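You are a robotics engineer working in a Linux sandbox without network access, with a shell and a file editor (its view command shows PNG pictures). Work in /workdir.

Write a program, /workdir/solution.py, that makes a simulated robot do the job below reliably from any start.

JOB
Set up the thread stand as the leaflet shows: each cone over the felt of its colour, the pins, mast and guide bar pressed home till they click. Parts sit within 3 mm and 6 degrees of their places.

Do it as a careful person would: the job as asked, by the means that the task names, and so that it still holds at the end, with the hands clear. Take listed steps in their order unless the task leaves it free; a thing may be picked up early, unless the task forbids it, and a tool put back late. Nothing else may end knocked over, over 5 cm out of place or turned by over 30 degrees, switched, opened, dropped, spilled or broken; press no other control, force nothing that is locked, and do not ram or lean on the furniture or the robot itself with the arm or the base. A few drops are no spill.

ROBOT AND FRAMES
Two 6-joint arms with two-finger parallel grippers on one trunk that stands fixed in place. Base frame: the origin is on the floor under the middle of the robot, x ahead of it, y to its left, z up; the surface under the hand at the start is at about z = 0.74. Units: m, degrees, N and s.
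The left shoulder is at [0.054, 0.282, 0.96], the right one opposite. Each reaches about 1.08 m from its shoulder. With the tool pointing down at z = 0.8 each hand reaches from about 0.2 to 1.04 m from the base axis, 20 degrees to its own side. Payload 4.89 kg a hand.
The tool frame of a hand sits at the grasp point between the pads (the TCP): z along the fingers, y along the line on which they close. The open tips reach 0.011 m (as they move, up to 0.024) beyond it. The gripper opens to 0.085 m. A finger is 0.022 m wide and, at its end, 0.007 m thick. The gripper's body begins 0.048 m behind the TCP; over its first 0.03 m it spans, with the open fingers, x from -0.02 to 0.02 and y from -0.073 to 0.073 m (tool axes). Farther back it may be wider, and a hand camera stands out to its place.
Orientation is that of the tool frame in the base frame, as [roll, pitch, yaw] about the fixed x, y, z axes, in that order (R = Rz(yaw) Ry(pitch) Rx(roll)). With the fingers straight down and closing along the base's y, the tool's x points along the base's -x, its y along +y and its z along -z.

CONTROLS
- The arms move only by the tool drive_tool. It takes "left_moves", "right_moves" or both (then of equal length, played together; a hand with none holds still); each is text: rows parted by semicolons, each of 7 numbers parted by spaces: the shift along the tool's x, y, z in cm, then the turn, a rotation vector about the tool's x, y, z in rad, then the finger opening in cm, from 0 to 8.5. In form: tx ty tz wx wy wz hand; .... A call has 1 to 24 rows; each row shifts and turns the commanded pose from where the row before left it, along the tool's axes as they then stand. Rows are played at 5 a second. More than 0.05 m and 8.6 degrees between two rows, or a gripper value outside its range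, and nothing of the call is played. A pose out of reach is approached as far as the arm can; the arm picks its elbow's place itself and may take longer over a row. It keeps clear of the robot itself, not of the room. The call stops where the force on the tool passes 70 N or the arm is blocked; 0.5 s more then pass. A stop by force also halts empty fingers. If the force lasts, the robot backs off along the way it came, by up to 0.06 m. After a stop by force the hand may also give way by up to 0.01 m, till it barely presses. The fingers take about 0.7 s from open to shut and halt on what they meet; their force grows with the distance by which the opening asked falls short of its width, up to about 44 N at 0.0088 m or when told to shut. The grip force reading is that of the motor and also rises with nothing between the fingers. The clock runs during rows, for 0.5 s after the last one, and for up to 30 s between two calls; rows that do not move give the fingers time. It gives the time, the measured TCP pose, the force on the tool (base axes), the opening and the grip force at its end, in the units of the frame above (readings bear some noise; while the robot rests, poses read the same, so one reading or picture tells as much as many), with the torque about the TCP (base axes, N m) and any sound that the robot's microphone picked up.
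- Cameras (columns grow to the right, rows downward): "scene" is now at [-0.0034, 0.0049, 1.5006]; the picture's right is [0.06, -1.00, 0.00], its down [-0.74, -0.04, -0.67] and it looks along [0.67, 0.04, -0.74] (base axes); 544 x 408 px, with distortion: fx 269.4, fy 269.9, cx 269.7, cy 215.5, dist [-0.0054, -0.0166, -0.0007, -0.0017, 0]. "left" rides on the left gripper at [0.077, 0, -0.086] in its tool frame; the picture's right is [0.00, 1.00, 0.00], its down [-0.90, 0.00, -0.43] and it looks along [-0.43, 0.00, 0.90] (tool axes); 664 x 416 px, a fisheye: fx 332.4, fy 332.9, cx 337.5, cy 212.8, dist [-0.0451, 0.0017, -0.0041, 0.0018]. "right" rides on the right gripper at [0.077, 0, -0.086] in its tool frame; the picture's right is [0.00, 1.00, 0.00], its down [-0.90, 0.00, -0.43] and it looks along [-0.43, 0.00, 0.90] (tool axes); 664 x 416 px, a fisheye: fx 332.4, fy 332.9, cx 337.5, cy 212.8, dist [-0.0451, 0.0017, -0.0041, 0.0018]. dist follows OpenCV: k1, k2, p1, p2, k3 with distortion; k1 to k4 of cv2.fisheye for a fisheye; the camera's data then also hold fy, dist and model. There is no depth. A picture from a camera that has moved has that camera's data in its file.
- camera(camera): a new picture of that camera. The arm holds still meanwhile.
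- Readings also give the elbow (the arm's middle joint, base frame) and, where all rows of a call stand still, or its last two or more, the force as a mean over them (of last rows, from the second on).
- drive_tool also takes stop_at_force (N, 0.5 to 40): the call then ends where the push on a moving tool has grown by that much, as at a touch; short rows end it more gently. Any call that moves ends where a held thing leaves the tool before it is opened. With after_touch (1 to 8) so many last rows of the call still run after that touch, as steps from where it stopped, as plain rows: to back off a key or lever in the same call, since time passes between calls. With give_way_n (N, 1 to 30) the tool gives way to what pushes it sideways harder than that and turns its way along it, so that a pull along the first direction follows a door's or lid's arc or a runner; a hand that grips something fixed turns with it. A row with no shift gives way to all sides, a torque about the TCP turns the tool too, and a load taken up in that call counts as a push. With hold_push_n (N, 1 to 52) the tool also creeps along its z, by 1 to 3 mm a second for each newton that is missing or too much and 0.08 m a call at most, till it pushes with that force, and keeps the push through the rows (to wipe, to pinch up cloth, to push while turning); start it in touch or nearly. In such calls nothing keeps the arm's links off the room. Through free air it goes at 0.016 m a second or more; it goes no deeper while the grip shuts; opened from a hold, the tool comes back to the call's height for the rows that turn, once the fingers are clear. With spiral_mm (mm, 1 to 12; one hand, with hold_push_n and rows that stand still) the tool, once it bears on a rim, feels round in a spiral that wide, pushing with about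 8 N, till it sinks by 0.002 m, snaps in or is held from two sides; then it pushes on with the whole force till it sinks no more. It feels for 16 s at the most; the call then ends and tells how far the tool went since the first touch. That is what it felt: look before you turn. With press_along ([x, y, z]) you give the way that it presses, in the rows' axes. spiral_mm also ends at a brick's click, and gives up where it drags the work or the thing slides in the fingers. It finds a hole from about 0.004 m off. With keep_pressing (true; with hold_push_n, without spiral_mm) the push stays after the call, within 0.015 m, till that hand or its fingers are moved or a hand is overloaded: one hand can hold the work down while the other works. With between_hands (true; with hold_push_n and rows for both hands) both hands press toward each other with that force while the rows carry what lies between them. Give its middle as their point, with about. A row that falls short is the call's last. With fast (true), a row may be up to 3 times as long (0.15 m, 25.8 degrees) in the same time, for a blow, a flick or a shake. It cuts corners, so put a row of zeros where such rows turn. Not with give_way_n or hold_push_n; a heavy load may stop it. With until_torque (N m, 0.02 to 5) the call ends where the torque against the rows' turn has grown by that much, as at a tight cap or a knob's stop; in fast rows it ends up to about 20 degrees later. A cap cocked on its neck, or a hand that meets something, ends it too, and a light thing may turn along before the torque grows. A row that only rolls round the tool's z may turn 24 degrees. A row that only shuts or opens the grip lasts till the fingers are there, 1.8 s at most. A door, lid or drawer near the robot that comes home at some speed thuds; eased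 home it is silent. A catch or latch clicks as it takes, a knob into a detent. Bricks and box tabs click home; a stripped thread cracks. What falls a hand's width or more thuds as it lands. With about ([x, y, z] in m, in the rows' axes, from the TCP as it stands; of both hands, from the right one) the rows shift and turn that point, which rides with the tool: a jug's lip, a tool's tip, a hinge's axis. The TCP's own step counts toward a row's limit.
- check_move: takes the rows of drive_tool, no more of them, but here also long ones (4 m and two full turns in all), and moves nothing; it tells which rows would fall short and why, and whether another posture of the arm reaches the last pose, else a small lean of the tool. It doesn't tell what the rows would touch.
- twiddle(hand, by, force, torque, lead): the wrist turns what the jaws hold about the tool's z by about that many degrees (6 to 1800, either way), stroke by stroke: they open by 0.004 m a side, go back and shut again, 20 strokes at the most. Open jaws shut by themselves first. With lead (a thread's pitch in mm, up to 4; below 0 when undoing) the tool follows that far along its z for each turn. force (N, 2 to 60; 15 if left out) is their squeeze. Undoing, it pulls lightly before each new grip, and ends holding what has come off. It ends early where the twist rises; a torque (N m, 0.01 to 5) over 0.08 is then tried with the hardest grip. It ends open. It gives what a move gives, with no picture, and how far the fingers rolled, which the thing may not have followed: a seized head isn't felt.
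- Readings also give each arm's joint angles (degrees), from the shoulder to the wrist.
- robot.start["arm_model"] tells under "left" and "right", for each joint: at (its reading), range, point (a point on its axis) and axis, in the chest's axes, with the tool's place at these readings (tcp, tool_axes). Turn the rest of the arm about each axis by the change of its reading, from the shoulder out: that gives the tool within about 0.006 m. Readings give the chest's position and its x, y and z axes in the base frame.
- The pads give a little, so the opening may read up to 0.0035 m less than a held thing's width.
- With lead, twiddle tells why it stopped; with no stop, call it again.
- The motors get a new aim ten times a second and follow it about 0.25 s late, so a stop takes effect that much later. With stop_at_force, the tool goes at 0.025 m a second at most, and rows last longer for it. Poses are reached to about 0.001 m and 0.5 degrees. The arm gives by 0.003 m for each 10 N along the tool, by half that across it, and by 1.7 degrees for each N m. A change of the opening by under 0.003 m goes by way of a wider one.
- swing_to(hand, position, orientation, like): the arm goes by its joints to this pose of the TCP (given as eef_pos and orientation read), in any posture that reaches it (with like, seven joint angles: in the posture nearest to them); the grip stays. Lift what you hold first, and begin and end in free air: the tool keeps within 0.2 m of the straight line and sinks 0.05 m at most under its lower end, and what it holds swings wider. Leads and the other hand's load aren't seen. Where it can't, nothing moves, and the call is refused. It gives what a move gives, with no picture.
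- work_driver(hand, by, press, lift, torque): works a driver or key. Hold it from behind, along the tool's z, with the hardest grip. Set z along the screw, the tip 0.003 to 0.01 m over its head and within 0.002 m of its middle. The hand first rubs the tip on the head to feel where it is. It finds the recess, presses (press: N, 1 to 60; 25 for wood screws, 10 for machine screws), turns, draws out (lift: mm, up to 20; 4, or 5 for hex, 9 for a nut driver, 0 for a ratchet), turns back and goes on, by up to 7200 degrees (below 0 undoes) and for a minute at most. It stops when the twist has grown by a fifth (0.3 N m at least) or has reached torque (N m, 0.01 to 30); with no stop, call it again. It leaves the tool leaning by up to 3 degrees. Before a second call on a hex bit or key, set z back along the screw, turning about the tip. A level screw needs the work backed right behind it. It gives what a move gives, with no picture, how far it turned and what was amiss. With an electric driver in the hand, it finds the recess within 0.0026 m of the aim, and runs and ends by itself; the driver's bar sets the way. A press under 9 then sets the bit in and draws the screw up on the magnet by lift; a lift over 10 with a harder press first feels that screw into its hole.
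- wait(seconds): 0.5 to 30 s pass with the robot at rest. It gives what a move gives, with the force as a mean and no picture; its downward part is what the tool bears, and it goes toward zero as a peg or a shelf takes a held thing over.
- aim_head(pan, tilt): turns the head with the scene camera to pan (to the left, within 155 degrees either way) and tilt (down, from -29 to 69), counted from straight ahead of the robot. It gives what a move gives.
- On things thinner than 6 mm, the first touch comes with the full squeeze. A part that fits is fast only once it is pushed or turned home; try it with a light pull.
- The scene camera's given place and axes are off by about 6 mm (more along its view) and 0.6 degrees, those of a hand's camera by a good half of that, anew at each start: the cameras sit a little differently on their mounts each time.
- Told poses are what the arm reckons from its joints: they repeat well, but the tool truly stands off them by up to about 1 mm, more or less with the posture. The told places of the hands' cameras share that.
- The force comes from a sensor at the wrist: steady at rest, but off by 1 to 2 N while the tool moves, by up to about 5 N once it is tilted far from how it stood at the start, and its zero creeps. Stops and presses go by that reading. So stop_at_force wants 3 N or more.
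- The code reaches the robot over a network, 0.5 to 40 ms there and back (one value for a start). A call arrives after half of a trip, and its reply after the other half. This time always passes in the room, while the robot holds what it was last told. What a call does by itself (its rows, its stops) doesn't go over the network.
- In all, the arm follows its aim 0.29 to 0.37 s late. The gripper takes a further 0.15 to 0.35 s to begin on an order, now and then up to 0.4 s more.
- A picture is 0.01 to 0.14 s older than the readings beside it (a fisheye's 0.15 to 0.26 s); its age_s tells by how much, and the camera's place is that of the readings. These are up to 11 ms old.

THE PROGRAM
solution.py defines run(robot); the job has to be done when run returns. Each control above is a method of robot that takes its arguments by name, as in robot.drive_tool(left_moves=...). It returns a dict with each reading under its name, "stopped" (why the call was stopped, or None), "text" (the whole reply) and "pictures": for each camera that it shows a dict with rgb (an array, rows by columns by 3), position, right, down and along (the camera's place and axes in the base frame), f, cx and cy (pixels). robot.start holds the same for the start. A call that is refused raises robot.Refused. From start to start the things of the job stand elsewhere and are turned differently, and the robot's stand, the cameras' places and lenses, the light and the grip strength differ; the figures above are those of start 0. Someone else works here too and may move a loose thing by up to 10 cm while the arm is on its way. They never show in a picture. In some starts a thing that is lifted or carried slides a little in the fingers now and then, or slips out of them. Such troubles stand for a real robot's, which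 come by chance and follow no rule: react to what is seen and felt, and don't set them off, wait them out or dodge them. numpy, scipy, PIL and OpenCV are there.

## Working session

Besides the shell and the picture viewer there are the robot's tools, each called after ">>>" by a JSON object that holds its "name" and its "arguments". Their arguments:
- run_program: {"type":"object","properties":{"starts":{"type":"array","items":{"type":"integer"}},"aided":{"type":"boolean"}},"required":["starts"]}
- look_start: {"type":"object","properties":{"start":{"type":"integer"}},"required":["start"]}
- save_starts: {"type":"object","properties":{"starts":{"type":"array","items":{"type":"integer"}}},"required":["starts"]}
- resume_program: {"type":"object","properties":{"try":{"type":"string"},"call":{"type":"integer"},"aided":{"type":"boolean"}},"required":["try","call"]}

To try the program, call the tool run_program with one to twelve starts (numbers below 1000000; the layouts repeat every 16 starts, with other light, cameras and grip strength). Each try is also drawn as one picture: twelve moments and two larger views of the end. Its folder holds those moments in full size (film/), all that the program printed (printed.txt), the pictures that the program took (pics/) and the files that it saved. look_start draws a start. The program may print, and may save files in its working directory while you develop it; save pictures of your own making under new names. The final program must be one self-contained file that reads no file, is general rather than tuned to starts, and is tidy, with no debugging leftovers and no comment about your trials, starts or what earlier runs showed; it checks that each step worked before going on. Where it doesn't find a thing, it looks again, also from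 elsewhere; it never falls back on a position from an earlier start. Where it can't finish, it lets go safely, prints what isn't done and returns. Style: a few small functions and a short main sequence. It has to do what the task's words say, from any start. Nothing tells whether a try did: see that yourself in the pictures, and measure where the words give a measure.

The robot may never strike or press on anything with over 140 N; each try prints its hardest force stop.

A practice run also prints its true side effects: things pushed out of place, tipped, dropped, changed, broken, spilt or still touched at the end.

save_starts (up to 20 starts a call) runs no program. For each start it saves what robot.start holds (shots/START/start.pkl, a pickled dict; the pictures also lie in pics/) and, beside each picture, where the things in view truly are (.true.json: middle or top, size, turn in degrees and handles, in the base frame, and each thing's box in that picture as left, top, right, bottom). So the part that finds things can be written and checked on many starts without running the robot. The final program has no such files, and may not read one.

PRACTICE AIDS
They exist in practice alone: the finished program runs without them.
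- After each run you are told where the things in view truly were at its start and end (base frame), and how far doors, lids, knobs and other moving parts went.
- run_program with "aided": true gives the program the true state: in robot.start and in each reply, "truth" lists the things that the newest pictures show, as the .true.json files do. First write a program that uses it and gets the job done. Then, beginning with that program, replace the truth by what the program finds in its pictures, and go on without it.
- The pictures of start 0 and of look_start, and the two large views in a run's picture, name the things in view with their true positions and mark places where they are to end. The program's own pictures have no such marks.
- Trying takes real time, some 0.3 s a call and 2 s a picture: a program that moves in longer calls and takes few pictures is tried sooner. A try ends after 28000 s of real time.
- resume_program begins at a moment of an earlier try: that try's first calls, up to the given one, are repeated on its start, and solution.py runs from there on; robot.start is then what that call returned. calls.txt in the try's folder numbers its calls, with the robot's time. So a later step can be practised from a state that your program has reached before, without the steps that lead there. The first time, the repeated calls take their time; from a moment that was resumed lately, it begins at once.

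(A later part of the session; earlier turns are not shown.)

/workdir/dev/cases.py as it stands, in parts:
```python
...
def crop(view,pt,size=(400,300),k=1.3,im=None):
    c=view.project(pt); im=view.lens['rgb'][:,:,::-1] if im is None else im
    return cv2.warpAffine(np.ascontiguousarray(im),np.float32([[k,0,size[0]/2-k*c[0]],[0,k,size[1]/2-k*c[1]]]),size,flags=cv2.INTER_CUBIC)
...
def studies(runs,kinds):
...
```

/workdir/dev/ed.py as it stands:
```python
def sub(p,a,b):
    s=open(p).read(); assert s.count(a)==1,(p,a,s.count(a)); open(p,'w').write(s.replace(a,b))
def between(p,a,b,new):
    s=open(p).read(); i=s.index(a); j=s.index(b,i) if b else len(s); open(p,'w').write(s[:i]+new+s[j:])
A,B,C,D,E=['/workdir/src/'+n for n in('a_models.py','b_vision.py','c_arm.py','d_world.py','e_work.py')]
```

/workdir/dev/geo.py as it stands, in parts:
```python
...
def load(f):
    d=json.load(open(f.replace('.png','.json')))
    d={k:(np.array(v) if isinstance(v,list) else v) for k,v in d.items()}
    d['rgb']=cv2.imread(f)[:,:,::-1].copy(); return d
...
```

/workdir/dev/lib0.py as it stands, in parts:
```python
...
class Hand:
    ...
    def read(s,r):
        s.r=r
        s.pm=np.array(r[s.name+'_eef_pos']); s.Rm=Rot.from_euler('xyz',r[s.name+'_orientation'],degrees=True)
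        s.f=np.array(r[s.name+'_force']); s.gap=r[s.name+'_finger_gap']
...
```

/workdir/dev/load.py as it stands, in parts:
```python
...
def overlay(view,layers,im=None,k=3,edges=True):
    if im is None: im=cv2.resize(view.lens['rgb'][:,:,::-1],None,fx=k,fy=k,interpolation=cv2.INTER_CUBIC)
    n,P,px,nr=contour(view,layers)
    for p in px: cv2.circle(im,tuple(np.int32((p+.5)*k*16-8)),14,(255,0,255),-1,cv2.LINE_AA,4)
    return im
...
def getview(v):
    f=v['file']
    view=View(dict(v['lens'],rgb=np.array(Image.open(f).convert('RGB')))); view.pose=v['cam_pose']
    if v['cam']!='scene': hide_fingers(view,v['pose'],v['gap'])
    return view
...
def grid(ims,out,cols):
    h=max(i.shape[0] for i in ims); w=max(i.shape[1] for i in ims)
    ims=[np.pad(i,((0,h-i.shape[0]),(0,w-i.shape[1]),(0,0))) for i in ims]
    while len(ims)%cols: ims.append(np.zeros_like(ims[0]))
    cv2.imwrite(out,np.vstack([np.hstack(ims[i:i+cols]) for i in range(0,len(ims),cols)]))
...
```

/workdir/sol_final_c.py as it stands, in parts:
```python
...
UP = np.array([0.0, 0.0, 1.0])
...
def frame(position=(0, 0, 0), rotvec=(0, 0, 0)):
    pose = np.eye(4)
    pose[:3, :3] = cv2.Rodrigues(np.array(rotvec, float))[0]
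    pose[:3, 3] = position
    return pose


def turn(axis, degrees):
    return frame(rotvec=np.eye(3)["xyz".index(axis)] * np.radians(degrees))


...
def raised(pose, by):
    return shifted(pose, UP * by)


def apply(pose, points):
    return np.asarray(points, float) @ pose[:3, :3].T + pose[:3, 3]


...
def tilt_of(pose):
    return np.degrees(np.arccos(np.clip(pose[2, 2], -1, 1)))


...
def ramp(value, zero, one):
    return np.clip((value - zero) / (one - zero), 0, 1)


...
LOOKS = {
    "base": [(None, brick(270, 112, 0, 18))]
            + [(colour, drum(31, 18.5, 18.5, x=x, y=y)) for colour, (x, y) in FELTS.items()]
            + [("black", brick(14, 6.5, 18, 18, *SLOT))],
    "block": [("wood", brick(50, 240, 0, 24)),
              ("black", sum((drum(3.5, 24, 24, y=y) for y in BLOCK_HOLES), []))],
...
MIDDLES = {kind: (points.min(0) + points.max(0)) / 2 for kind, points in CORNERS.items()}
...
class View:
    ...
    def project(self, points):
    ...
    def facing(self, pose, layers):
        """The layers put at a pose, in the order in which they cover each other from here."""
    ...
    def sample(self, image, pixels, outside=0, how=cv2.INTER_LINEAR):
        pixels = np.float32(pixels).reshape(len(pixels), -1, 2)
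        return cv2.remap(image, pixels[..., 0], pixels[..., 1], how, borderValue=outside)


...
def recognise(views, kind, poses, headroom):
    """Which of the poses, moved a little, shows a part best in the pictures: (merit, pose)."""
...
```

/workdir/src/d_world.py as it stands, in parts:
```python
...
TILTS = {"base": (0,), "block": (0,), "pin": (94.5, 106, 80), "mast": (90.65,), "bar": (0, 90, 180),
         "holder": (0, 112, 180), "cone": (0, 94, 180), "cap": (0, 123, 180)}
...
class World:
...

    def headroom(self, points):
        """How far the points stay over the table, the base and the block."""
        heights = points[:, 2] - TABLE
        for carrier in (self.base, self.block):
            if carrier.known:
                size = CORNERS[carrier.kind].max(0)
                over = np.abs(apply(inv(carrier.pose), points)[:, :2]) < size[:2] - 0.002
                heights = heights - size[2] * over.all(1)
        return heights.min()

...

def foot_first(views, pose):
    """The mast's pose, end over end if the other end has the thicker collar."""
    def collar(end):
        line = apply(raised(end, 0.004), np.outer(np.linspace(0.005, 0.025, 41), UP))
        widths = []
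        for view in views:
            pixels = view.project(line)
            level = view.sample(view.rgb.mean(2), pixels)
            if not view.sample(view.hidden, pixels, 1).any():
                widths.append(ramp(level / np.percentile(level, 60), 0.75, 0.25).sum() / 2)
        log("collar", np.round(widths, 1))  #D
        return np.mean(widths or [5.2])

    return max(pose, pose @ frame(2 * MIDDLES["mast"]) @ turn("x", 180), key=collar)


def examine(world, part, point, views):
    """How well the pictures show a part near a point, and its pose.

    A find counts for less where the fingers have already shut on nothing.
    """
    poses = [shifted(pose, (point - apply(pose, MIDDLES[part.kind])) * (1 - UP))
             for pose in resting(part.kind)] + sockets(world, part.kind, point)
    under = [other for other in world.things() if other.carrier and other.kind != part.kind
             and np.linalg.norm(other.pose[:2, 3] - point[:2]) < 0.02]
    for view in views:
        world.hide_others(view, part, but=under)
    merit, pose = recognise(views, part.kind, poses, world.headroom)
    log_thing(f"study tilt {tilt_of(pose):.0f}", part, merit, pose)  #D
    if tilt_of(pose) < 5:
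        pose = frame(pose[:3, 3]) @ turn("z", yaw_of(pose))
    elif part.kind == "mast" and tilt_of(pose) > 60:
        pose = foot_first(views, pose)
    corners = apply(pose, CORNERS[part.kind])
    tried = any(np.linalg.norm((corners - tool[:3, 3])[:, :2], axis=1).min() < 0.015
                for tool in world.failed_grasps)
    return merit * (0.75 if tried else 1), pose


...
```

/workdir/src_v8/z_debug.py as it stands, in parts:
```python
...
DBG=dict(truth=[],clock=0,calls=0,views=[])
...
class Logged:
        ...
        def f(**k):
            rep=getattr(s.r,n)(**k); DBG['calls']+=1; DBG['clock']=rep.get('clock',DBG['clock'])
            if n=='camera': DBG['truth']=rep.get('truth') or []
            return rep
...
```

View /workdir/o.png

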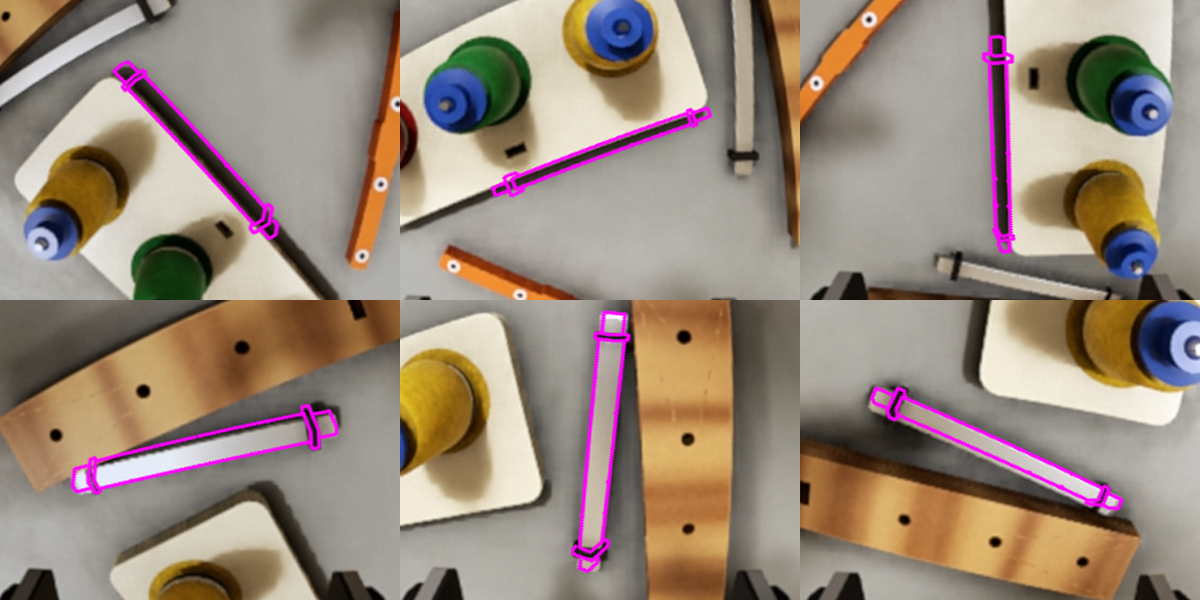

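```bash
cd /workdir && cp -r src src_v9 && cat > /tmp/e2.py <<'EOF'
exec(open('/workdir/dev/ed.py').read())
sub(D,'''    def headroom(self, points):
''','''    def headroom(self, points, overlap=0.002):
''')
sub(D,'''< size[:2] - 0.002
''','''< size[:2] - overlap
''')
between(D,'def foot_first(','def examine(','''def collar_width(views, pose):
    """How much of a dark collar (mm) shows at the foot of a mast that lies so."""
    line = apply(raised(pose, 0.004), np.outer(np.linspace(0.005, 0.025, 41), UP))
    widths = []
    for view in views:
        pixels = view.project(line)
        level = view.sample(view.rgb.mean(2), pixels)
        if not view.sample(view.hidden, pixels, 1).any():
            widths.append(ramp(level / np.percentile(level, 60), 0.75, 0.25).sum() / 2)
    return np.mean(widths or [5.2])


''')
sub(D,'''        pose = foot_first(views, pose)
''','''        ends = pose, pose @ frame(2 * MIDDLES["mast"]) @ turn("x", 180)
        widths = [collar_width(views, end) for end in ends]
        log("collars", np.round(widths, 1))  #D
        DBG["widths"] = widths  #D
        pose = ends[np.argmax(widths)]
''')
sub(D,'''    merit, pose = recognise(views, part.kind, poses, world.headroom)
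''','''    merit, pose = recognise(views, part.kind, poses, lambda points: world.headroom(points, DBG.get("ov", 0.005)))
''')
EOF
python3 /tmp/e2.py && cat > dev/t26.py <<'EOF'
exec(open('/workdir/dev/load.py').read()); exec(open('/workdir/dev/cases.py').read())
import multiprocessing as mp,os
runs=sorted(f.split('/')[-2] for f in glob.glob('/workdir/runs/*/studies.pkl'))
S=studies(runs,tuple(sys.argv[1].split(',')))
def log(*a): pass
def job(i):
    s=S[i]; out=[]
    for ov in (0.002,0.005):
        DBG['ov']=ov; DBG['widths']=None
        w=s['world']; part=w.parts[s['index']]
        vs=[getview(v) for v in s['views']]
        try: merit,pose=examine(w,part,s['point'],vs)
        except Exception as e: out.append(None); continue
        err=np.linalg.norm(apply(pose,MIDDLES[part.kind])-s['o']['centre']) if s['o'] else 9
        out.append((merit,err,tilt_of(pose),DBG['widths']))
    return s['run'],s['n'],s['kind'],s['d'],s['o'] and s['o']['tilt'],out
print(len(S),os.cpu_count(),flush=True)
with mp.Pool() as p: R=p.map(job,range(len(S)),1)
pickle.dump(R,open(f'/tmp/t26_{sys.argv[1]}.pkl','wb'))
EOF
export OMP_NUM_THREADS=1 OPENBLAS_NUM_THREADS=1; time python3 dev/t26.py mast | tail -3
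```

```text
Still running in the background as job /tmp/bash_jobs.1000/f9226165c0d0 (pid 11386).
```

```bash
cat /tmp/bash_jobs.1000/f9226165c0d0/stdout /tmp/bash_jobs.1000/f9226165c0d0/stderr; ls /tmp/bash_jobs.1000/f9226165c0d0; nproc; ps aux --sort=-%cpu | head -8 | cut -c1-160
```

```text
pid
stderr
stdout
waiter
2
USER       PID %CPU %MEM    VSZ   RSS TTY      STAT START   TIME COMMAND
root     10469  0.5  0.0      0     0 ?        I    Dec23   0:38 [kdamond.0]
root         1  0.4  0.3  66560 14412 ?        S<Ll Dec23   5:00 /process_api --firecracker-init --addr 0.0.0.0:2024 --max-ws-buffer-size 32768 --block-local-co
root     11076  0.0  0.0      0     0 ?        I    00:33   0:00 [kworker/1:0-cgroup_pidlist_destroy]
```

```bash
cd /workdir && cat > dev/t27.py <<'EOF'
import pickle,numpy as np
R=pickle.load(open('/tmp/t26_mast.pkl','rb'))
for k,ov in enumerate((2,5)):
    T=[(o[k][0],max(o[k][3]) if o[k][3] else -1,r,n) for r,n,_,d,t,o in R if o[k] and o[k][1]<0.008]
    F=[(o[k][0],max(o[k][3]) if o[k][3] else -1,r,n,round(o[k][1],3),round(o[k][2])) for r,n,_,d,t,o in R if o[k] and o[k][1]>=0.008]
    print('ov',ov,'true',len(T),'merit pct',np.percentile([t[0] for t in T],[0,5,10,25,50]).round(2))
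    print('  true low width',[(round(m,2),round(float(w),1),r,n) for m,w,r,n in T if 0<=w<3.5])
    print('  true low merit',[(round(float(m),2),r,n) for m,w,r,n in T if m<0.65])
    print('  false high',len(F))
    if k:
        for f in sorted(F,reverse=True):
            if f[0]>0.5: print('    ',round(float(f[0]),2),round(float(f[1]),1),*f[2:])
    else: print(sum(f[0]>0.5 for f in F))
EOF
python3 dev/t27.py | cut -c1-700
```

```text
ov 2 true 144 merit pct [0.37 0.68 0.75 0.86 1.03]
  true low width [(np.float64(1.15), 3.4, '011_start46', 421), (np.float64(0.71), 3.3, '021_start127', 203), (np.float64(0.74), 3.2, '021_start127', 219), (np.float64(0.75), 3.1, '021_start127', 250), (np.float64(0.74), 3.2, '021_start127', 262)]
  true low merit [(0.63, '011_start42', 357), (0.64, '012_start56', 142), (0.48, '023_start138', 399), (0.42, '023_start138', 437), (0.37, '023_start138', 476), (0.39, '023_start138', 516), (0.43, '023_start138', 555)]
  false high 110
50
ov 5 true 144 merit pct [0.63 0.74 0.8  0.88 1.05]
  true low width [(np.float64(1.15), 3.4, '011_start46', 421), (np.float64(0.71), 3.3, '021_start127', 203), (np.float64(0.74), 3.2, '021_start127', 219), (np.float64(0.75), 3.1, '021_start127', 250), (np.float64(0.74), 3.2, '021_start127', 262)]
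  true low merit [(0.63, '011_start42', 357), (0.64, '012_start56', 142)]
  false high 110
     0.99 0.0 022_start138 547 0.129 90
     0.97 0.0 022_start138 537 0.122 90
     0.96 0.3 022_start138 483 0.13 90
     0.96 6.9 010_start32 410 0.081 90
     0.95 0.0 023_start138 425 0.171 90
     0.95 0.1 022_start138 455 0.135 90
     0.95 0.0 022_start138 439 0.135 90
     0.93 0.0 022_start138 499 0.136 90
     0.91 0.0 022_start138 557 0.117 90
     0.89 10.0 010_start32 440 0.066 91
     0.89 10.6 010_start32 479 0.065 90
     0.89 3.8 010_start32 491 0.081 90
     0.88 0.0 023_start138 504 0.169 90
     0.87 0.0 022_start138 401 0.093 90
     0.87 0.0 023_start138 464 0.197 91
     0.83 0.1 011_start43 343 0.047 91
     0.83 0.0 023_start138 581 0.124 90
     0.82 0.0 022_start138 579 0.103 90
     0.82 0.0 023_start138 409 0.203 90
     0.82 4.0 010_start32 400 0.081 90
     0.8 0.0 022_start138 417 0.095 90
     0.79 0.0 023_start138 486 0.122 90
     0.79 0.0 023_start138 387 0.12 91
     0.79 0.0 023_start138 526 0.125 91
     0.79 0.0 023_start144 417 0.121 90
     0.75 0.1 023_start138 447 0.116 89
     0.74 6.6 012_start52 211 0.009 91
     0.72 1.9 010_start36 329 0.017 89
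     0.71 0.5 011_start49 453 0.018 90
     0.7 0.0 023_start138 543 0.121 90
     0.67 0.0 022_start138 521 0.101 90
     0.67 4.3 021_start121 164 0.015 92
     0.66 0.0 018_start83 306 0.214 90
     0.66 3.4 010_start32 462 0.081 90
     0.63 6.9 011_start42 335 0.033 89
     0.63 0.5 009_start18 580 0.027 88
     0.62 0.5 010_start37 403 0.026 87
     0.62 0.0 010_start38 305 0.029 101
     0.62 0.0 011_start46 356 0.099 91
     0.62 0.0 010_start35 290 0.064 90
     0.61 6.9 021_start120 139 0.036 98
     0.6 4.1 023_start138 569 0.073 90
     0.59 1.8 011_start41 288 0.038 93
     0.58 0.0 011_start45 412 0.031 82
     0.58 9.0 010_start32 388 0.067 91
     0.56 6.0 012_start56 260 0.134 91
     0.55 0.0 010_start30 385 0.118 90
     0.53 0.0 009_start25 433 0.037 90
     0.53 0.0 021_start127 138 0.035 92
     0.52 3.5 011_start46 343 0.008 93
     0.51 0.0 011_start46 409 0.06 93
```

```bash
cd /workdir && cat > /tmp/e3.py <<'EOF'
exec(open('/workdir/dev/ed.py').read())
sub(D,'''        pose = ends[np.argmax(widths)]
''','''        pose = ends[np.argmax(widths)]
        merit -= 0.5 * ramp(max(widths), 3, 1)    # a strip of shadow has no collar
''')
sub(D,'''axis=1).min() < 0.015
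                for tool''','''axis=1).min() < 0.025
                for tool''')
EOF
python3 /tmp/e3.py && sed -i "s/^runs=sorted(\(.*\))$/runs=[r for r in sorted(\1) if r[:3]>='021']/" dev/t26.py && grep -n "^runs" dev/t26.py && python3 - <<'EOF'
import pickle,glob,collections
c=collections.Counter()
for f in sorted(glob.glob('/workdir/runs/02[123]*/studies.pkl')):
    for s in pickle.load(open(f,'rb')): c[s['kind'].split()[-1]]+=1
print(c)
EOF
export OMP_NUM_THREADS=1 OPENBLAS_NUM_THREADS=1; time python3 dev/t26.py pin,holder,cap,cone,bar | tail -3
```

```text
3:runs=[r for r in sorted(f.split('/')[-2] for f in glob.glob('/workdir/runs/*/studies.pkl')) if r[:3]>='021']
Counter({'mast': 70, 'pin': 40, 'cone': 35, 'holder': 28, 'bar': 22, 'cap': 19})
Still running in the background as job /tmp/bash_jobs.1000/43e9d45d3f6b (pid 11903).
```

```bash
cd /workdir && python3 - <<'EOF'
import pickle,numpy as np
R=pickle.load(open('/tmp/t26_pin,holder,cap,cone,bar.pkl','rb'))
print(len(R))
for r,n,k,d,t,o in R:
    if o[0] is None or o[1] is None: print('exc',r,n,k); continue
    if abs(o[0][0]-o[1][0])>0.03 or abs(o[0][1]-o[1][1])>0.002:
        print('diff',r,n,k,'d',round(d,3),'tilt',t,[(round(float(m),2),round(float(e)*1000),round(ti)) for m,e,ti,_ in o])
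print('false>0.55:')
for r,n,k,d,t,o in R:
    m,e,ti,_=o[1]
    if e>0.008 and m>0.55: print('  ',r,n,k,round(d,3),t,round(float(m),2),round(float(e)*1000),round(ti))
print('missed:')
for r,n,k,d,t,o in R:
    m,e,ti,_=o[1]
    if d<0.04 and (m<0.6 or e>0.008): print('  ',r,n,k,round(d,3),t,round(float(m),2),round(float(e)*1000),round(ti))
EOF
```

```text
144
diff 021_start122 160 pin d 0.64 tilt 95 [(0.22, 597, 0), (0.4, 658, 103)]
diff 021_start122 175 pin d 0.624 tilt 95 [(0.13, 646, 104), (0.31, 646, 104)]
false>0.55:
   021_start121 55 pin 0.079 101 0.58 36 92
   021_start125 262 bar 0.057 0 0.6 22 169
   022_start129 53 pin 0.054 81 0.8 13 96
   022_start129 409 bar 0.077 90 0.92 38 92
   022_start143 417 bar 0.062 0 0.75 58 0
   023_start145 465 bar 0.057 90 0.81 19 172
missed:
   022_start128 215 holder 0.011 28 0.45 9 114
   022_start143 205 yellow cone 0.001 0 0.6 1 0
   022_start143 300 red cone 0.035 0 0.56 1 0
```

```bash
cd /workdir && cat > dev/t28.py <<'EOF'
exec(open('/workdir/dev/load.py').read()); exec(open('/workdir/dev/cases.py').read())
S=studies(['023_start146'],('mast',))
TILTS['mast']=(30,40,50,60,70,80)
ims=[]
for s in S[:2]:
    w=s['world']; part=w.parts[s['index']]
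    vs=[getview(v) for v in s['views']]; t=time.time()
    merit,pose=examine(w,part,s['point'],vs)
    L=LOOKS['mast']; m=MIDDLES['mast']
    print('RES',s['n'],s['point'],merit,apply(pose,m),tilt_of(pose),s['o']['centre'],s['o']['tilt'],time.time()-t)
    pt=np.array(s['o']['centre'])
    ims+=[crop(v,pt,im=overlay(v,v.facing(pose,L),k=1)) for v in vs]
grid(ims,'/workdir/o.png',3)
EOF
python3 dev/t28.py | cut -c1-220
```

```text
   guess 0.22 tilt 90 [0.5835 0.0661 0.7656] [ 0.88  0.48 -0.01] share 0.10 merit 0.38
   guess 0.2 tilt 80 [0.5853 0.07   0.7641] [-0.85 -0.5   0.17] share 0.08 merit 0.02
   guess 0.17 tilt 44 [0.6365 0.0566 0.8016] [-0.28  0.64  0.71] share 0.28 merit -0.49
   guess 0.17 tilt 36 [0.6537 0.0653 0.8078] [ 0.32 -0.49  0.81] share 0.60 merit 0.66
   guess 0.17 tilt 44 [0.6524 0.0577 0.814 ] [ 0.33 -0.61  0.72] share 0.37 merit 0.40
   guess 0.17 tilt 39 [0.6198 0.0482 0.8174] [0.02 0.63 0.78] share 0.22 merit -0.05
   guess 0.16 tilt 39 [0.614  0.0523 0.8107] [0.04 0.63 0.77] share 0.26 merit -0.53
   guess 0.16 tilt 40 [0.6163 0.1115 0.8011] [ 0.13 -0.63  0.77] share 0.15 merit -0.62
study tilt 36 mast 0.66 [0.6282 0.1046 0.7423] 29.4
RES 379 [0.6135 0.0856 0.9007] 0.6646670623533121 [0.6537 0.0653 0.8078] 35.577136878278104 [0.651, 0.059, 0.801] 42 33.92613124847412
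   guess 0.27 tilt 67 [0.6477 0.081  0.7847] [ 0.09 -0.92  0.39] share 0.17 merit -0.47
   guess 0.24 tilt 63 [0.6472 0.0841 0.7835] [ 0.13 -0.88  0.45] share 0.16 merit -0.47
   guess 0.23 tilt 76 [0.6649 0.0455 0.7666] [ 0.5  -0.83  0.25] share 0.25 merit 0.06
   guess 0.23 tilt 71 [0.6457 0.0796 0.7802] [ 0.05 -0.95  0.32] share 0.14 merit -0.50
   guess 0.23 tilt 68 [0.6477 0.0807 0.7847] [ 0.09 -0.92  0.38] share 0.17 merit -0.47
   guess 0.23 tilt 76 [0.6652 0.0454 0.7659] [ 0.5  -0.83  0.24] share 0.24 merit 0.04
   guess 0.22 tilt 63 [0.6502 0.0831 0.7894] [ 0.12 -0.88  0.46] share 0.17 merit -0.47
   guess 0.22 tilt 72 [0.6439 0.0796 0.7801] [ 0.17 -0.93  0.32] share 0.10 merit -0.50
study tilt 76 mast 0.06 [0.6248 0.1123 0.7465] 31.1
collars [6.  5.2]
RES 391 [0.6765 0.0542 0.7503] 0.06312679387351078 [0.6649 0.0455 0.7666] 75.53394722317213 [0.651, 0.059, 0.801] 42 40.61660575866699
```

View /workdir/o.png

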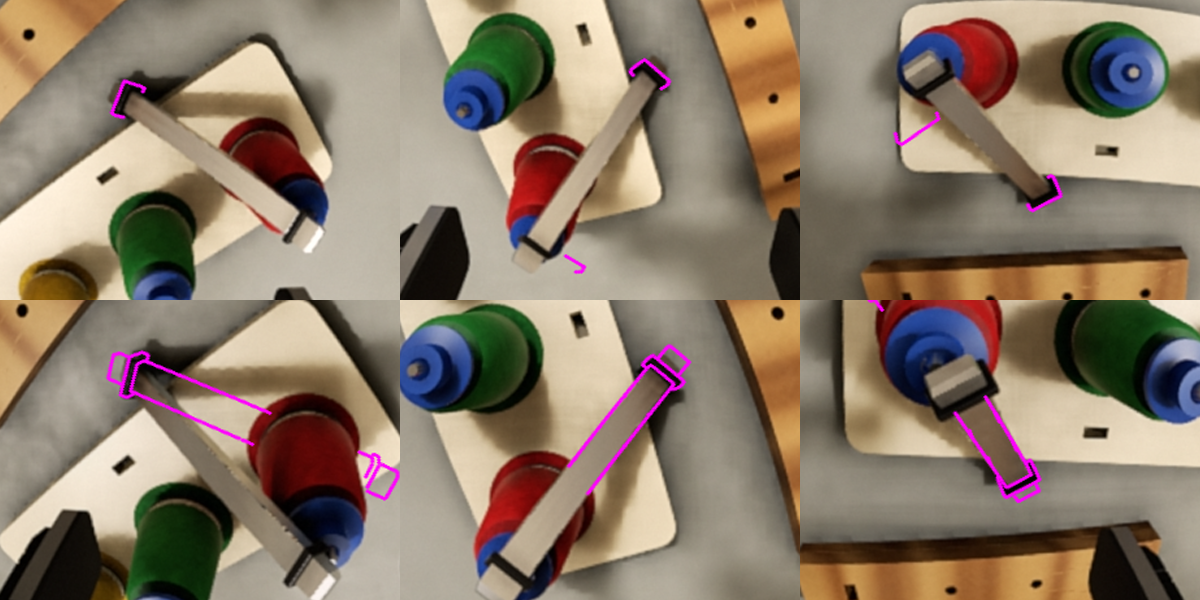

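```bash
cd /workdir && cat > /tmp/e4.py <<'EOF'
exec(open('/workdir/dev/ed.py').read())
sub(D,'''    merit, pose = recognise(views, part.kind, poses, lambda points: world.headroom(points, DBG.get("ov", 0.005)))
''','''    merit, pose = recognise(views, part.kind, poses, lambda points: world.headroom(points, 0.005))
''')
sub(D,'''        DBG["widths"] = widths  #D
''','')
sub(D,'''        """How far the points stay over the table, the base and the block."""
''','''        """How far the points stay over the table and, but for their rims, the base and the block."""
''')
sub(D,'overlap=0.002','rim=0.002'); sub(D,'- overlap\n','- rim\n')
EOF
python3 /tmp/e4.py && python3 dev/build.py && sed -n '/^def collar_width/,/^def study/p' src/d_world.py; awk 'length>100 && !/#D$/ {print FILENAME": "FNR}' src/[a-e]_*.py
```

```text
1784 lines
def collar_width(views, pose):
    """How much of a dark collar (mm) shows at the foot of a mast that lies so."""
    line = apply(raised(pose, 0.004), np.outer(np.linspace(0.005, 0.025, 41), UP))
    widths = []
    for view in views:
        pixels = view.project(line)
        level = view.sample(view.rgb.mean(2), pixels)
        if not view.sample(view.hidden, pixels, 1).any():
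            widths.append(ramp(level / np.percentile(level, 60), 0.75, 0.25).sum() / 2)
    return np.mean(widths or [5.2])


def examine(world, part, point, views):
    """How well the pictures show a part near a point, and its pose.

    A find counts for less where the fingers have already shut on nothing.
    """
    poses = [shifted(pose, (point - apply(pose, MIDDLES[part.kind])) * (1 - UP))
             for pose in resting(part.kind)] + sockets(world, part.kind, point)
    under = [other for other in world.things() if other.carrier and other.kind != part.kind
             and np.linalg.norm(other.pose[:2, 3] - point[:2]) < 0.02]
    for view in views:
        world.hide_others(view, part, but=under)
    merit, pose = recognise(views, part.kind, poses, lambda points: world.headroom(points, 0.005))
    log_thing(f"study tilt {tilt_of(pose):.0f}", part, merit, pose)  #D
    if tilt_of(pose) < 5:
        pose = frame(pose[:3, 3]) @ turn("z", yaw_of(pose))
    elif part.kind == "mast" and tilt_of(pose) > 60:
        ends = pose, pose @ frame(2 * MIDDLES["mast"]) @ turn("x", 180)
        widths = [collar_width(views, end) for end in ends]
        log("collars", np.round(widths, 1))  #D
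        pose = ends[np.argmax(widths)]
        merit -= 0.5 * ramp(max(widths), 3, 1)    # a strip of shadow has no collar
    corners = apply(pose, CORNERS[part.kind])
    tried = any(np.linalg.norm((corners - tool[:3, 3])[:, :2], axis=1).min() < 0.025
                for tool in world.failed_grasps)
    return merit * (0.75 if tried else 1), pose


def study(world, part, point):
src/d_world.py: 88
```

```bash
cd /workdir && cat > /tmp/e5.py <<'EOF'
exec(open('/workdir/dev/ed.py').read())
sub(D,'''"""How far the points stay over the table and, but for their rims, the base and the block."""''','''"""How far the points stay over the table, and the base and the block inside a rim."""''')
EOF
python3 /tmp/e5.py && sed -i "1s/.*/EXPERIMENT=dict(drops=4,kinds=None)/" src/z_exp.py && python3 dev/build.py
```

```text
1784 lines
```

>>> {"name": "run_program", "arguments": {"starts": [138,149,150,151,152,153], "aided": true}}

```text
start 138: the program ran to its end; ended at 696 s after 366 calls; force stops 0; side effects: none; picture: runs/024_start138/film.png
truly, at the start (base frame, m): thread stand base middle [0.654, 0.058, 0.749], turned -84.0 degrees; black cone holder middle [0.446, 0.177, 0.757], turned -104.0 degrees; yellow thread cone middle [0.867, 0.19, 0.774], turned 69.0 degrees; blue spool cap middle [0.678, -0.184, 0.747], turned 100.0 degrees; black cone holder middle [0.601, 0.369, 0.757], turned -170.0 degrees; green thread cone middle [0.54, -0.199, 0.774], turned 35.0 degrees; blue spool cap middle [0.796, -0.297, 0.747], turned 36.0 degrees; black cone holder middle [0.884, 0.375, 0.757], turned -177.0 degrees; red thread cone middle [0.848, -0.121, 0.774], turned 60.0 degrees; blue spool cap middle [0.494, -0.043, 0.747], turned -43.0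 degrees; spool pin middle [0.609, 0.277, 0.804], turned -90.0 degrees; spool pin middle [0.664, 0.277, 0.804], turned -90.0 degrees; spool pin middle [0.719, 0.277, 0.804], turned -90.0 degrees; flat mast middle [0.784, 0.278, 0.832], turned -90.0 degrees; orange guide bar middle [0.825, 0.049, 0.748], turned 48.0 degrees; wooden pin block middle [0.699, 0.277, 0.752], turned -90.0 degrees
truly, at the end (base frame, m): thread stand base middle [0.654, 0.058, 0.749], turned -84.0 degrees; black cone holder middle [0.64, 0.057, 0.778], turned -154.0 degrees; yellow thread cone middle [0.632, 0.144, 0.798], turned 14.0 degrees; blue spool cap middle [0.64, 0.056, 0.839], turned 91.0 degrees; black cone holder middle [0.631, 0.144, 0.778], turned 177.0 degrees; green thread cone middle [0.64, 0.056, 0.798], turned -8.0 degrees; blue spool cap middle [0.649, -0.031, 0.839], turned 41.0 degrees; black cone holder middle [0.649, -0.03, 0.778], turned -168.0 degrees; red thread cone middle [0.65, -0.03, 0.798], turned 96.0 degrees; blue spool cap middle [0.631, 0.144, 0.839], turned -22.0 degrees; spool pin middle [0.631, 0.144, 0.798], turned -84.0 degrees; spool pin middle [0.64, 0.057, 0.799], turned -84.0 degrees; spool pin middle [0.649, -0.031, 0.799], turned -86.0 degrees; flat mast middle [0.692, 0.062, 0.827], turned -84.0 degrees; orange guide bar middle [0.692, 0.062, 0.904], turned 96.0 degrees
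yellow cone ok
green cone ok
cap ok
mast ok
bar ok

start 149: the program ran to its end; ended at 801 s after 417 calls; force stops 0; side effects: none; picture: runs/024_start149/film.png
truly, at the start (base frame, m): thread stand base middle [0.46, 0.03, 0.749], turned 84.0 degrees; black cone holder middle [0.448, 0.221, 0.757], turned 96.0 degrees; yellow thread cone middle [0.636, -0.047, 0.774], turned 76.0 degrees; blue spool cap middle [0.664, 0.108, 0.747], turned -122.0 degrees; black cone holder middle [0.743, 0.119, 0.757], turned -98.0 degrees; green thread cone middle [0.769, -0.239, 0.774], turned -22.0 degrees; blue spool cap middle [0.833, -0.068, 0.747], turned 1.0 degrees; black cone holder middle [0.563, 0.348, 0.757], turned -22.0 degrees; red thread cone middle [0.452, -0.234, 0.774], turned 113.0 degrees; blue spool cap middle [0.81, -0.164, 0.747], turned 177.0 degrees; spool pin middle [0.584, 0.215, 0.804], turned -95.0 degrees; spool pin middle [0.638, 0.21, 0.804], turned -95.0 degrees; spool pin middle [0.693, 0.206, 0.804], turned -95.0 degrees; flat mast middle [0.758, 0.2, 0.832], turned -95.0 degrees; orange guide bar middle [0.717, 0.321, 0.748], turned 158.0 degrees; wooden pin block middle [0.673, 0.207, 0.752], turned -95.0 degrees
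truly, at the end (base frame, m): thread stand base middle [0.46, 0.03, 0.749], turned 84.0 degrees; black cone holder middle [0.474, 0.03, 0.778], turned 25.0 degrees; yellow thread cone middle [0.466, -0.059, 0.798], turned 70.0 degrees; blue spool cap middle [0.466, -0.059, 0.839], turned -117.0 degrees; black cone holder middle [0.484, 0.117, 0.778], turned -154.0 degrees; green thread cone middle [0.475, 0.03, 0.798], turned 18.0 degrees; blue spool cap middle [0.484, 0.117, 0.839], turned -29.0 degrees; black cone holder middle [0.465, -0.059, 0.778], turned -29.0 degrees; red thread cone middle [0.484, 0.116, 0.798], turned 152.0 degrees; blue spool cap middle [0.475, 0.03, 0.839], turned 153.0 degrees; spool pin middle [0.465, -0.059, 0.799], turned -96.0 degrees; spool pin middle [0.474, 0.029, 0.799], turned -95.0 degrees; spool pin middle [0.483, 0.117, 0.798], turned -96.0 degrees; flat mast middle [0.422, 0.034, 0.827], turned 84.0 degrees; orange guide bar middle [0.422, 0.034, 0.904], turned 84.0 degrees
green cone ok
cap ok
mast ok
bar ok

start 150: the program ran to its end; ended at 1591 s after 656 calls; force stops 0; side effects: none; picture: runs/024_start150/film.png
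truly, at the start (base frame, m): thread stand base middle [0.68, 0.128, 0.749], turned -87.0 degrees; black cone holder middle [0.526, 0.143, 0.757], turned -36.0 degrees; yellow thread cone middle [0.949, -0.167, 0.774], turned 126.0 degrees; blue spool cap middle [0.875, -0.043, 0.747], turned -176.0 degrees; black cone holder middle [0.419, 0.266, 0.757], turned 62.0 degrees; green thread cone middle [0.792, -0.122, 0.774], turned -105.0 degrees; blue spool cap middle [0.639, -0.068, 0.747], turned -29.0 degrees; black cone holder middle [0.567, 0.34, 0.757], turned 84.0 degrees; red thread cone middle [0.478, -0.001, 0.774], turned 62.0 degrees; blue spool cap middle [0.671, -0.165, 0.747], turned -104.0 degrees; spool pin middle [0.655, 0.321, 0.804], turned -80.0 degrees; spool pin middle [0.709, 0.33, 0.804], turned -80.0 degrees; spool pin middle [0.763, 0.339, 0.804], turned -80.0 degrees; flat mast middle [0.827, 0.35, 0.832], turned -80.0 degrees; orange guide bar middle [0.813, 0.073, 0.748], turned 80.0 degrees; wooden pin block middle [0.743, 0.336, 0.752], turned -80.0 degrees
truly, at the end (base frame, m): thread stand base middle [0.68, 0.128, 0.749], turned -87.0 degrees; black cone holder middle [0.671, 0.039, 0.778], turned -22.0 degrees; yellow thread cone middle [0.661, 0.214, 0.798], turned -79.0 degrees; blue spool cap middle [0.671, 0.039, 0.839], turned -73.0 degrees; black cone holder middle [0.661, 0.215, 0.778], turned 75.0 degrees; green thread cone middle [0.667, 0.127, 0.798], turned -73.0 degrees; blue spool cap middle [0.661, 0.215, 0.839], turned 21.0 degrees; black cone holder middle [0.666, 0.127, 0.778], turned 84.0 degrees; red thread cone middle [0.671, 0.04, 0.798], turned 86.0 degrees; blue spool cap middle [0.666, 0.127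, 0.839], turned -67.0 degrees; spool pin middle [0.661, 0.215, 0.798], turned 110.0 degrees; spool pin middle [0.666, 0.127, 0.799], turned -87.0 degrees; spool pin middle [0.671, 0.039, 0.799], turned -86.0 degrees; flat mast middle [0.783, 0.107, 0.746], turned 156.0 degrees; orange guide bar middle [0.809, 0.062, 0.748], turned 77.0 degrees
pin ok
yellow cone ok
red cone ok
cap ok
mast FAILED

start 151: the program ran to its end; ended at 986 s after 517 calls; force stops 0; side effects: none; picture: runs/024_start151/film.png
truly, at the start (base frame, m): thread stand base middle [0.565, 0.025, 0.749], turned 151.0 degrees; black cone holder middle [0.854, 0.368, 0.757], turned -113.0 degrees; yellow thread cone middle [0.684, -0.31, 0.774], turned 47.0 degrees; blue spool cap middle [0.722, -0.217, 0.747], turned 0.0 degrees; black cone holder middle [0.747, 0.3, 0.757], turned -170.0 degrees; green thread cone middle [0.787, -0.113, 0.774], turned 91.0 degrees; blue spool cap middle [0.911, -0.143, 0.747], turned -108.0 degrees; black cone holder middle [1.044, 0.221, 0.757], turned 154.0 degrees; red thread cone middle [0.602, -0.189, 0.774], turned 149.0 degrees; blue spool cap middle [0.884, -0.063, 0.747], turned 140.0 degrees; spool pin middle [0.643, 0.21, 0.804], turned -88.0 degrees; spool pin middle [0.698, 0.212, 0.804], turned -88.0 degrees; spool pin middle [0.753, 0.214, 0.804], turned -88.0 degrees; flat mast middle [0.818, 0.216, 0.832], turned -88.0 degrees; orange guide bar middle [0.797, 0.057, 0.748], turned 86.0 degrees; wooden pin block middle [0.733, 0.213, 0.752], turned -88.0 degrees
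truly, at the end (base frame, m): thread stand base middle [0.565, 0.025, 0.749], turned 151.0 degrees; black cone holder middle [0.495, 0.08, 0.778], turned -51.0 degrees; yellow thread cone middle [0.648, -0.005, 0.798], turned 78.0 degrees; blue spool cap middle [0.649, -0.005, 0.839], turned 135.0 degrees; black cone holder middle [0.649, -0.005, 0.778], turned -2.0 degrees; green thread cone middle [0.572, 0.036, 0.798], turned 93.0 degrees; blue spool cap middle [0.495, 0.08, 0.839], turned -51.0 degrees; red thread cone middle [0.496, 0.079, 0.798], turned 150.0 degrees; blue spool cap middle [0.572, 0.037, 0.839], turned 163.0 degrees; spool pin middle [0.572, 0.037, 0.798], turned -14.0 degrees; spool pin middle [0.495, 0.08, 0.799], turned -29.0 degrees; flat mast middle [0.547, -0.008, 0.827], turned 151.0 degrees; orange guide bar middle [0.547, -0.008, 0.904], turned 151.0 degrees
holder ok
holder ok
cap ok
cap ok
mast ok
bar ok

start 152: the program ran to its end; ended at 1437 s after 658 calls; force stops 0; side effects: none; picture: runs/024_start152/film.png
truly, at the start (base frame, m): thread stand base middle [0.747, 0.078, 0.749], turned -89.0 degrees; black cone holder middle [0.517, 0.284, 0.757], turned -2.0 degrees; yellow thread cone middle [0.712, -0.124, 0.774], turned -99.0 degrees; blue spool cap middle [0.806, -0.217, 0.747], turned -65.0 degrees; black cone holder middle [0.815, 0.427, 0.757], turned 178.0 degrees; green thread cone middle [0.904, 0.198, 0.774], turned 108.0 degrees; blue spool cap middle [0.534, -0.003, 0.747], turned 93.0 degrees; black cone holder middle [0.589, 0.27, 0.757], turned -114.0 degrees; red thread cone middle [0.547, 0.105, 0.774], turned -26.0 degrees; blue spool cap middle [0.647, -0.009, 0.747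], turned -90.0 degrees; spool pin middle [0.73, 0.351, 0.804], turned -106.0 degrees; spool pin middle [0.783, 0.336, 0.804], turned -106.0 degrees; spool pin middle [0.836, 0.32, 0.804], turned -106.0 degrees; flat mast middle [0.898, 0.302, 0.832], turned -106.0 degrees; orange guide bar middle [0.892, 0.044, 0.748], turned 91.0 degrees; wooden pin block middle [0.816, 0.326, 0.752], turned -106.0 degrees
truly, at the end (base frame, m): thread stand base middle [0.747, 0.078, 0.749], turned -89.0 degrees; black cone holder middle [0.731, 0.166, 0.778], turned -3.0 degrees; yellow thread cone middle [0.73, 0.166, 0.798], turned -99.0 degrees; blue spool cap middle [0.734, -0.01, 0.839], turned -77.0 degrees; black cone holder middle [0.734, -0.01, 0.778], turned 147.0 degrees; green thread cone middle [0.731, 0.078, 0.798], turned 68.0 degrees; blue spool cap middle [0.731, 0.166, 0.839], turned 122.0 degrees; black cone holder middle [0.732, 0.078, 0.778], turned -169.0 degrees; red thread cone middle [0.733, -0.01, 0.798], turned -66.0 degrees; blue spool cap middle [0.732, 0.078, 0.839], turned -67.0 degrees; spool pin middle [0.731, 0.166, 0.799], turned -118.0 degrees; spool pin middle [0.733, 0.078, 0.799], turned -103.0 degrees; flat mast middle [0.785, 0.079, 0.827], turned 91.0 degrees; orange guide bar middle [0.539, 0.138, 0.748], turned 147.0 degrees
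pin ok
holder ok
mast ok
bar FAILED

start 153: the program ran to its end; ended at 799 s after 426 calls; force stops 0; side effects: none; picture: runs/024_start153/film.png
truly, at the start (base frame, m): thread stand base middle [0.674, -0.135, 0.749], turned 175.0 degrees; black cone holder middle [0.667, 0.101, 0.757], turned -93.0 degrees; yellow thread cone middle [0.854, -0.451, 0.774], turned -126.0 degrees; blue spool cap middle [0.587, -0.287, 0.747], turned 23.0 degrees; black cone holder middle [0.897, 0.31, 0.757], turned 138.0 degrees; green thread cone middle [0.694, -0.259, 0.774], turned 7.0 degrees; blue spool cap middle [0.964, -0.205, 0.747], turned -13.0 degrees; black cone holder middle [0.774, 0.279, 0.757], turned 158.0 degrees; red thread cone middle [0.807, -0.355, 0.774], turned 53.0 degrees; blue spool cap middle [0.709, -0.383, 0.747], turned 19.0 degrees; spool pin middle [0.756, 0.162, 0.804], turned -120.0 degrees; spool pin middle [0.804, 0.134, 0.804], turned -120.0 degrees; spool pin middle [0.851, 0.107, 0.804], turned -120.0 degrees; flat mast middle [0.908, 0.074, 0.832], turned -120.0 degrees; orange guide bar middle [0.878, -0.123, 0.748], turned -92.0 degrees; wooden pin block middle [0.834, 0.117, 0.752], turned -120.0 degrees
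truly, at the end (base frame, m): thread stand base middle [0.674, -0.135, 0.749], turned 175.0 degrees; black cone holder middle [0.764, -0.129, 0.778], turned -36.0 degrees; yellow thread cone middle [0.764, -0.129, 0.798], turned -57.0 degrees; blue spool cap middle [0.764, -0.129, 0.839], turned 107.0 degrees; black cone holder middle [0.588, -0.113, 0.778], turned 44.0 degrees; green thread cone middle [0.675, -0.122, 0.798], turned 47.0 degrees; blue spool cap middle [0.588, -0.113, 0.839], turned 0.0 degrees; red thread cone middle [0.589, -0.113, 0.798], turned 93.0 degrees; blue spool cap middle [0.676, -0.121, 0.839], turned 119.0 degrees; spool pin middle [0.676, -0.121, 0.798], turned 159.0 degrees; spool pin middle [0.588, -0.113, 0.798], turned 175.0 degrees; flat mast middle [0.671, -0.173, 0.827], turned -5.0 degrees; orange guide bar middle [0.671, -0.173, 0.904], turned 175.0 degrees
pin ok
holder ok
cap ok
mast ok
bar ok
```

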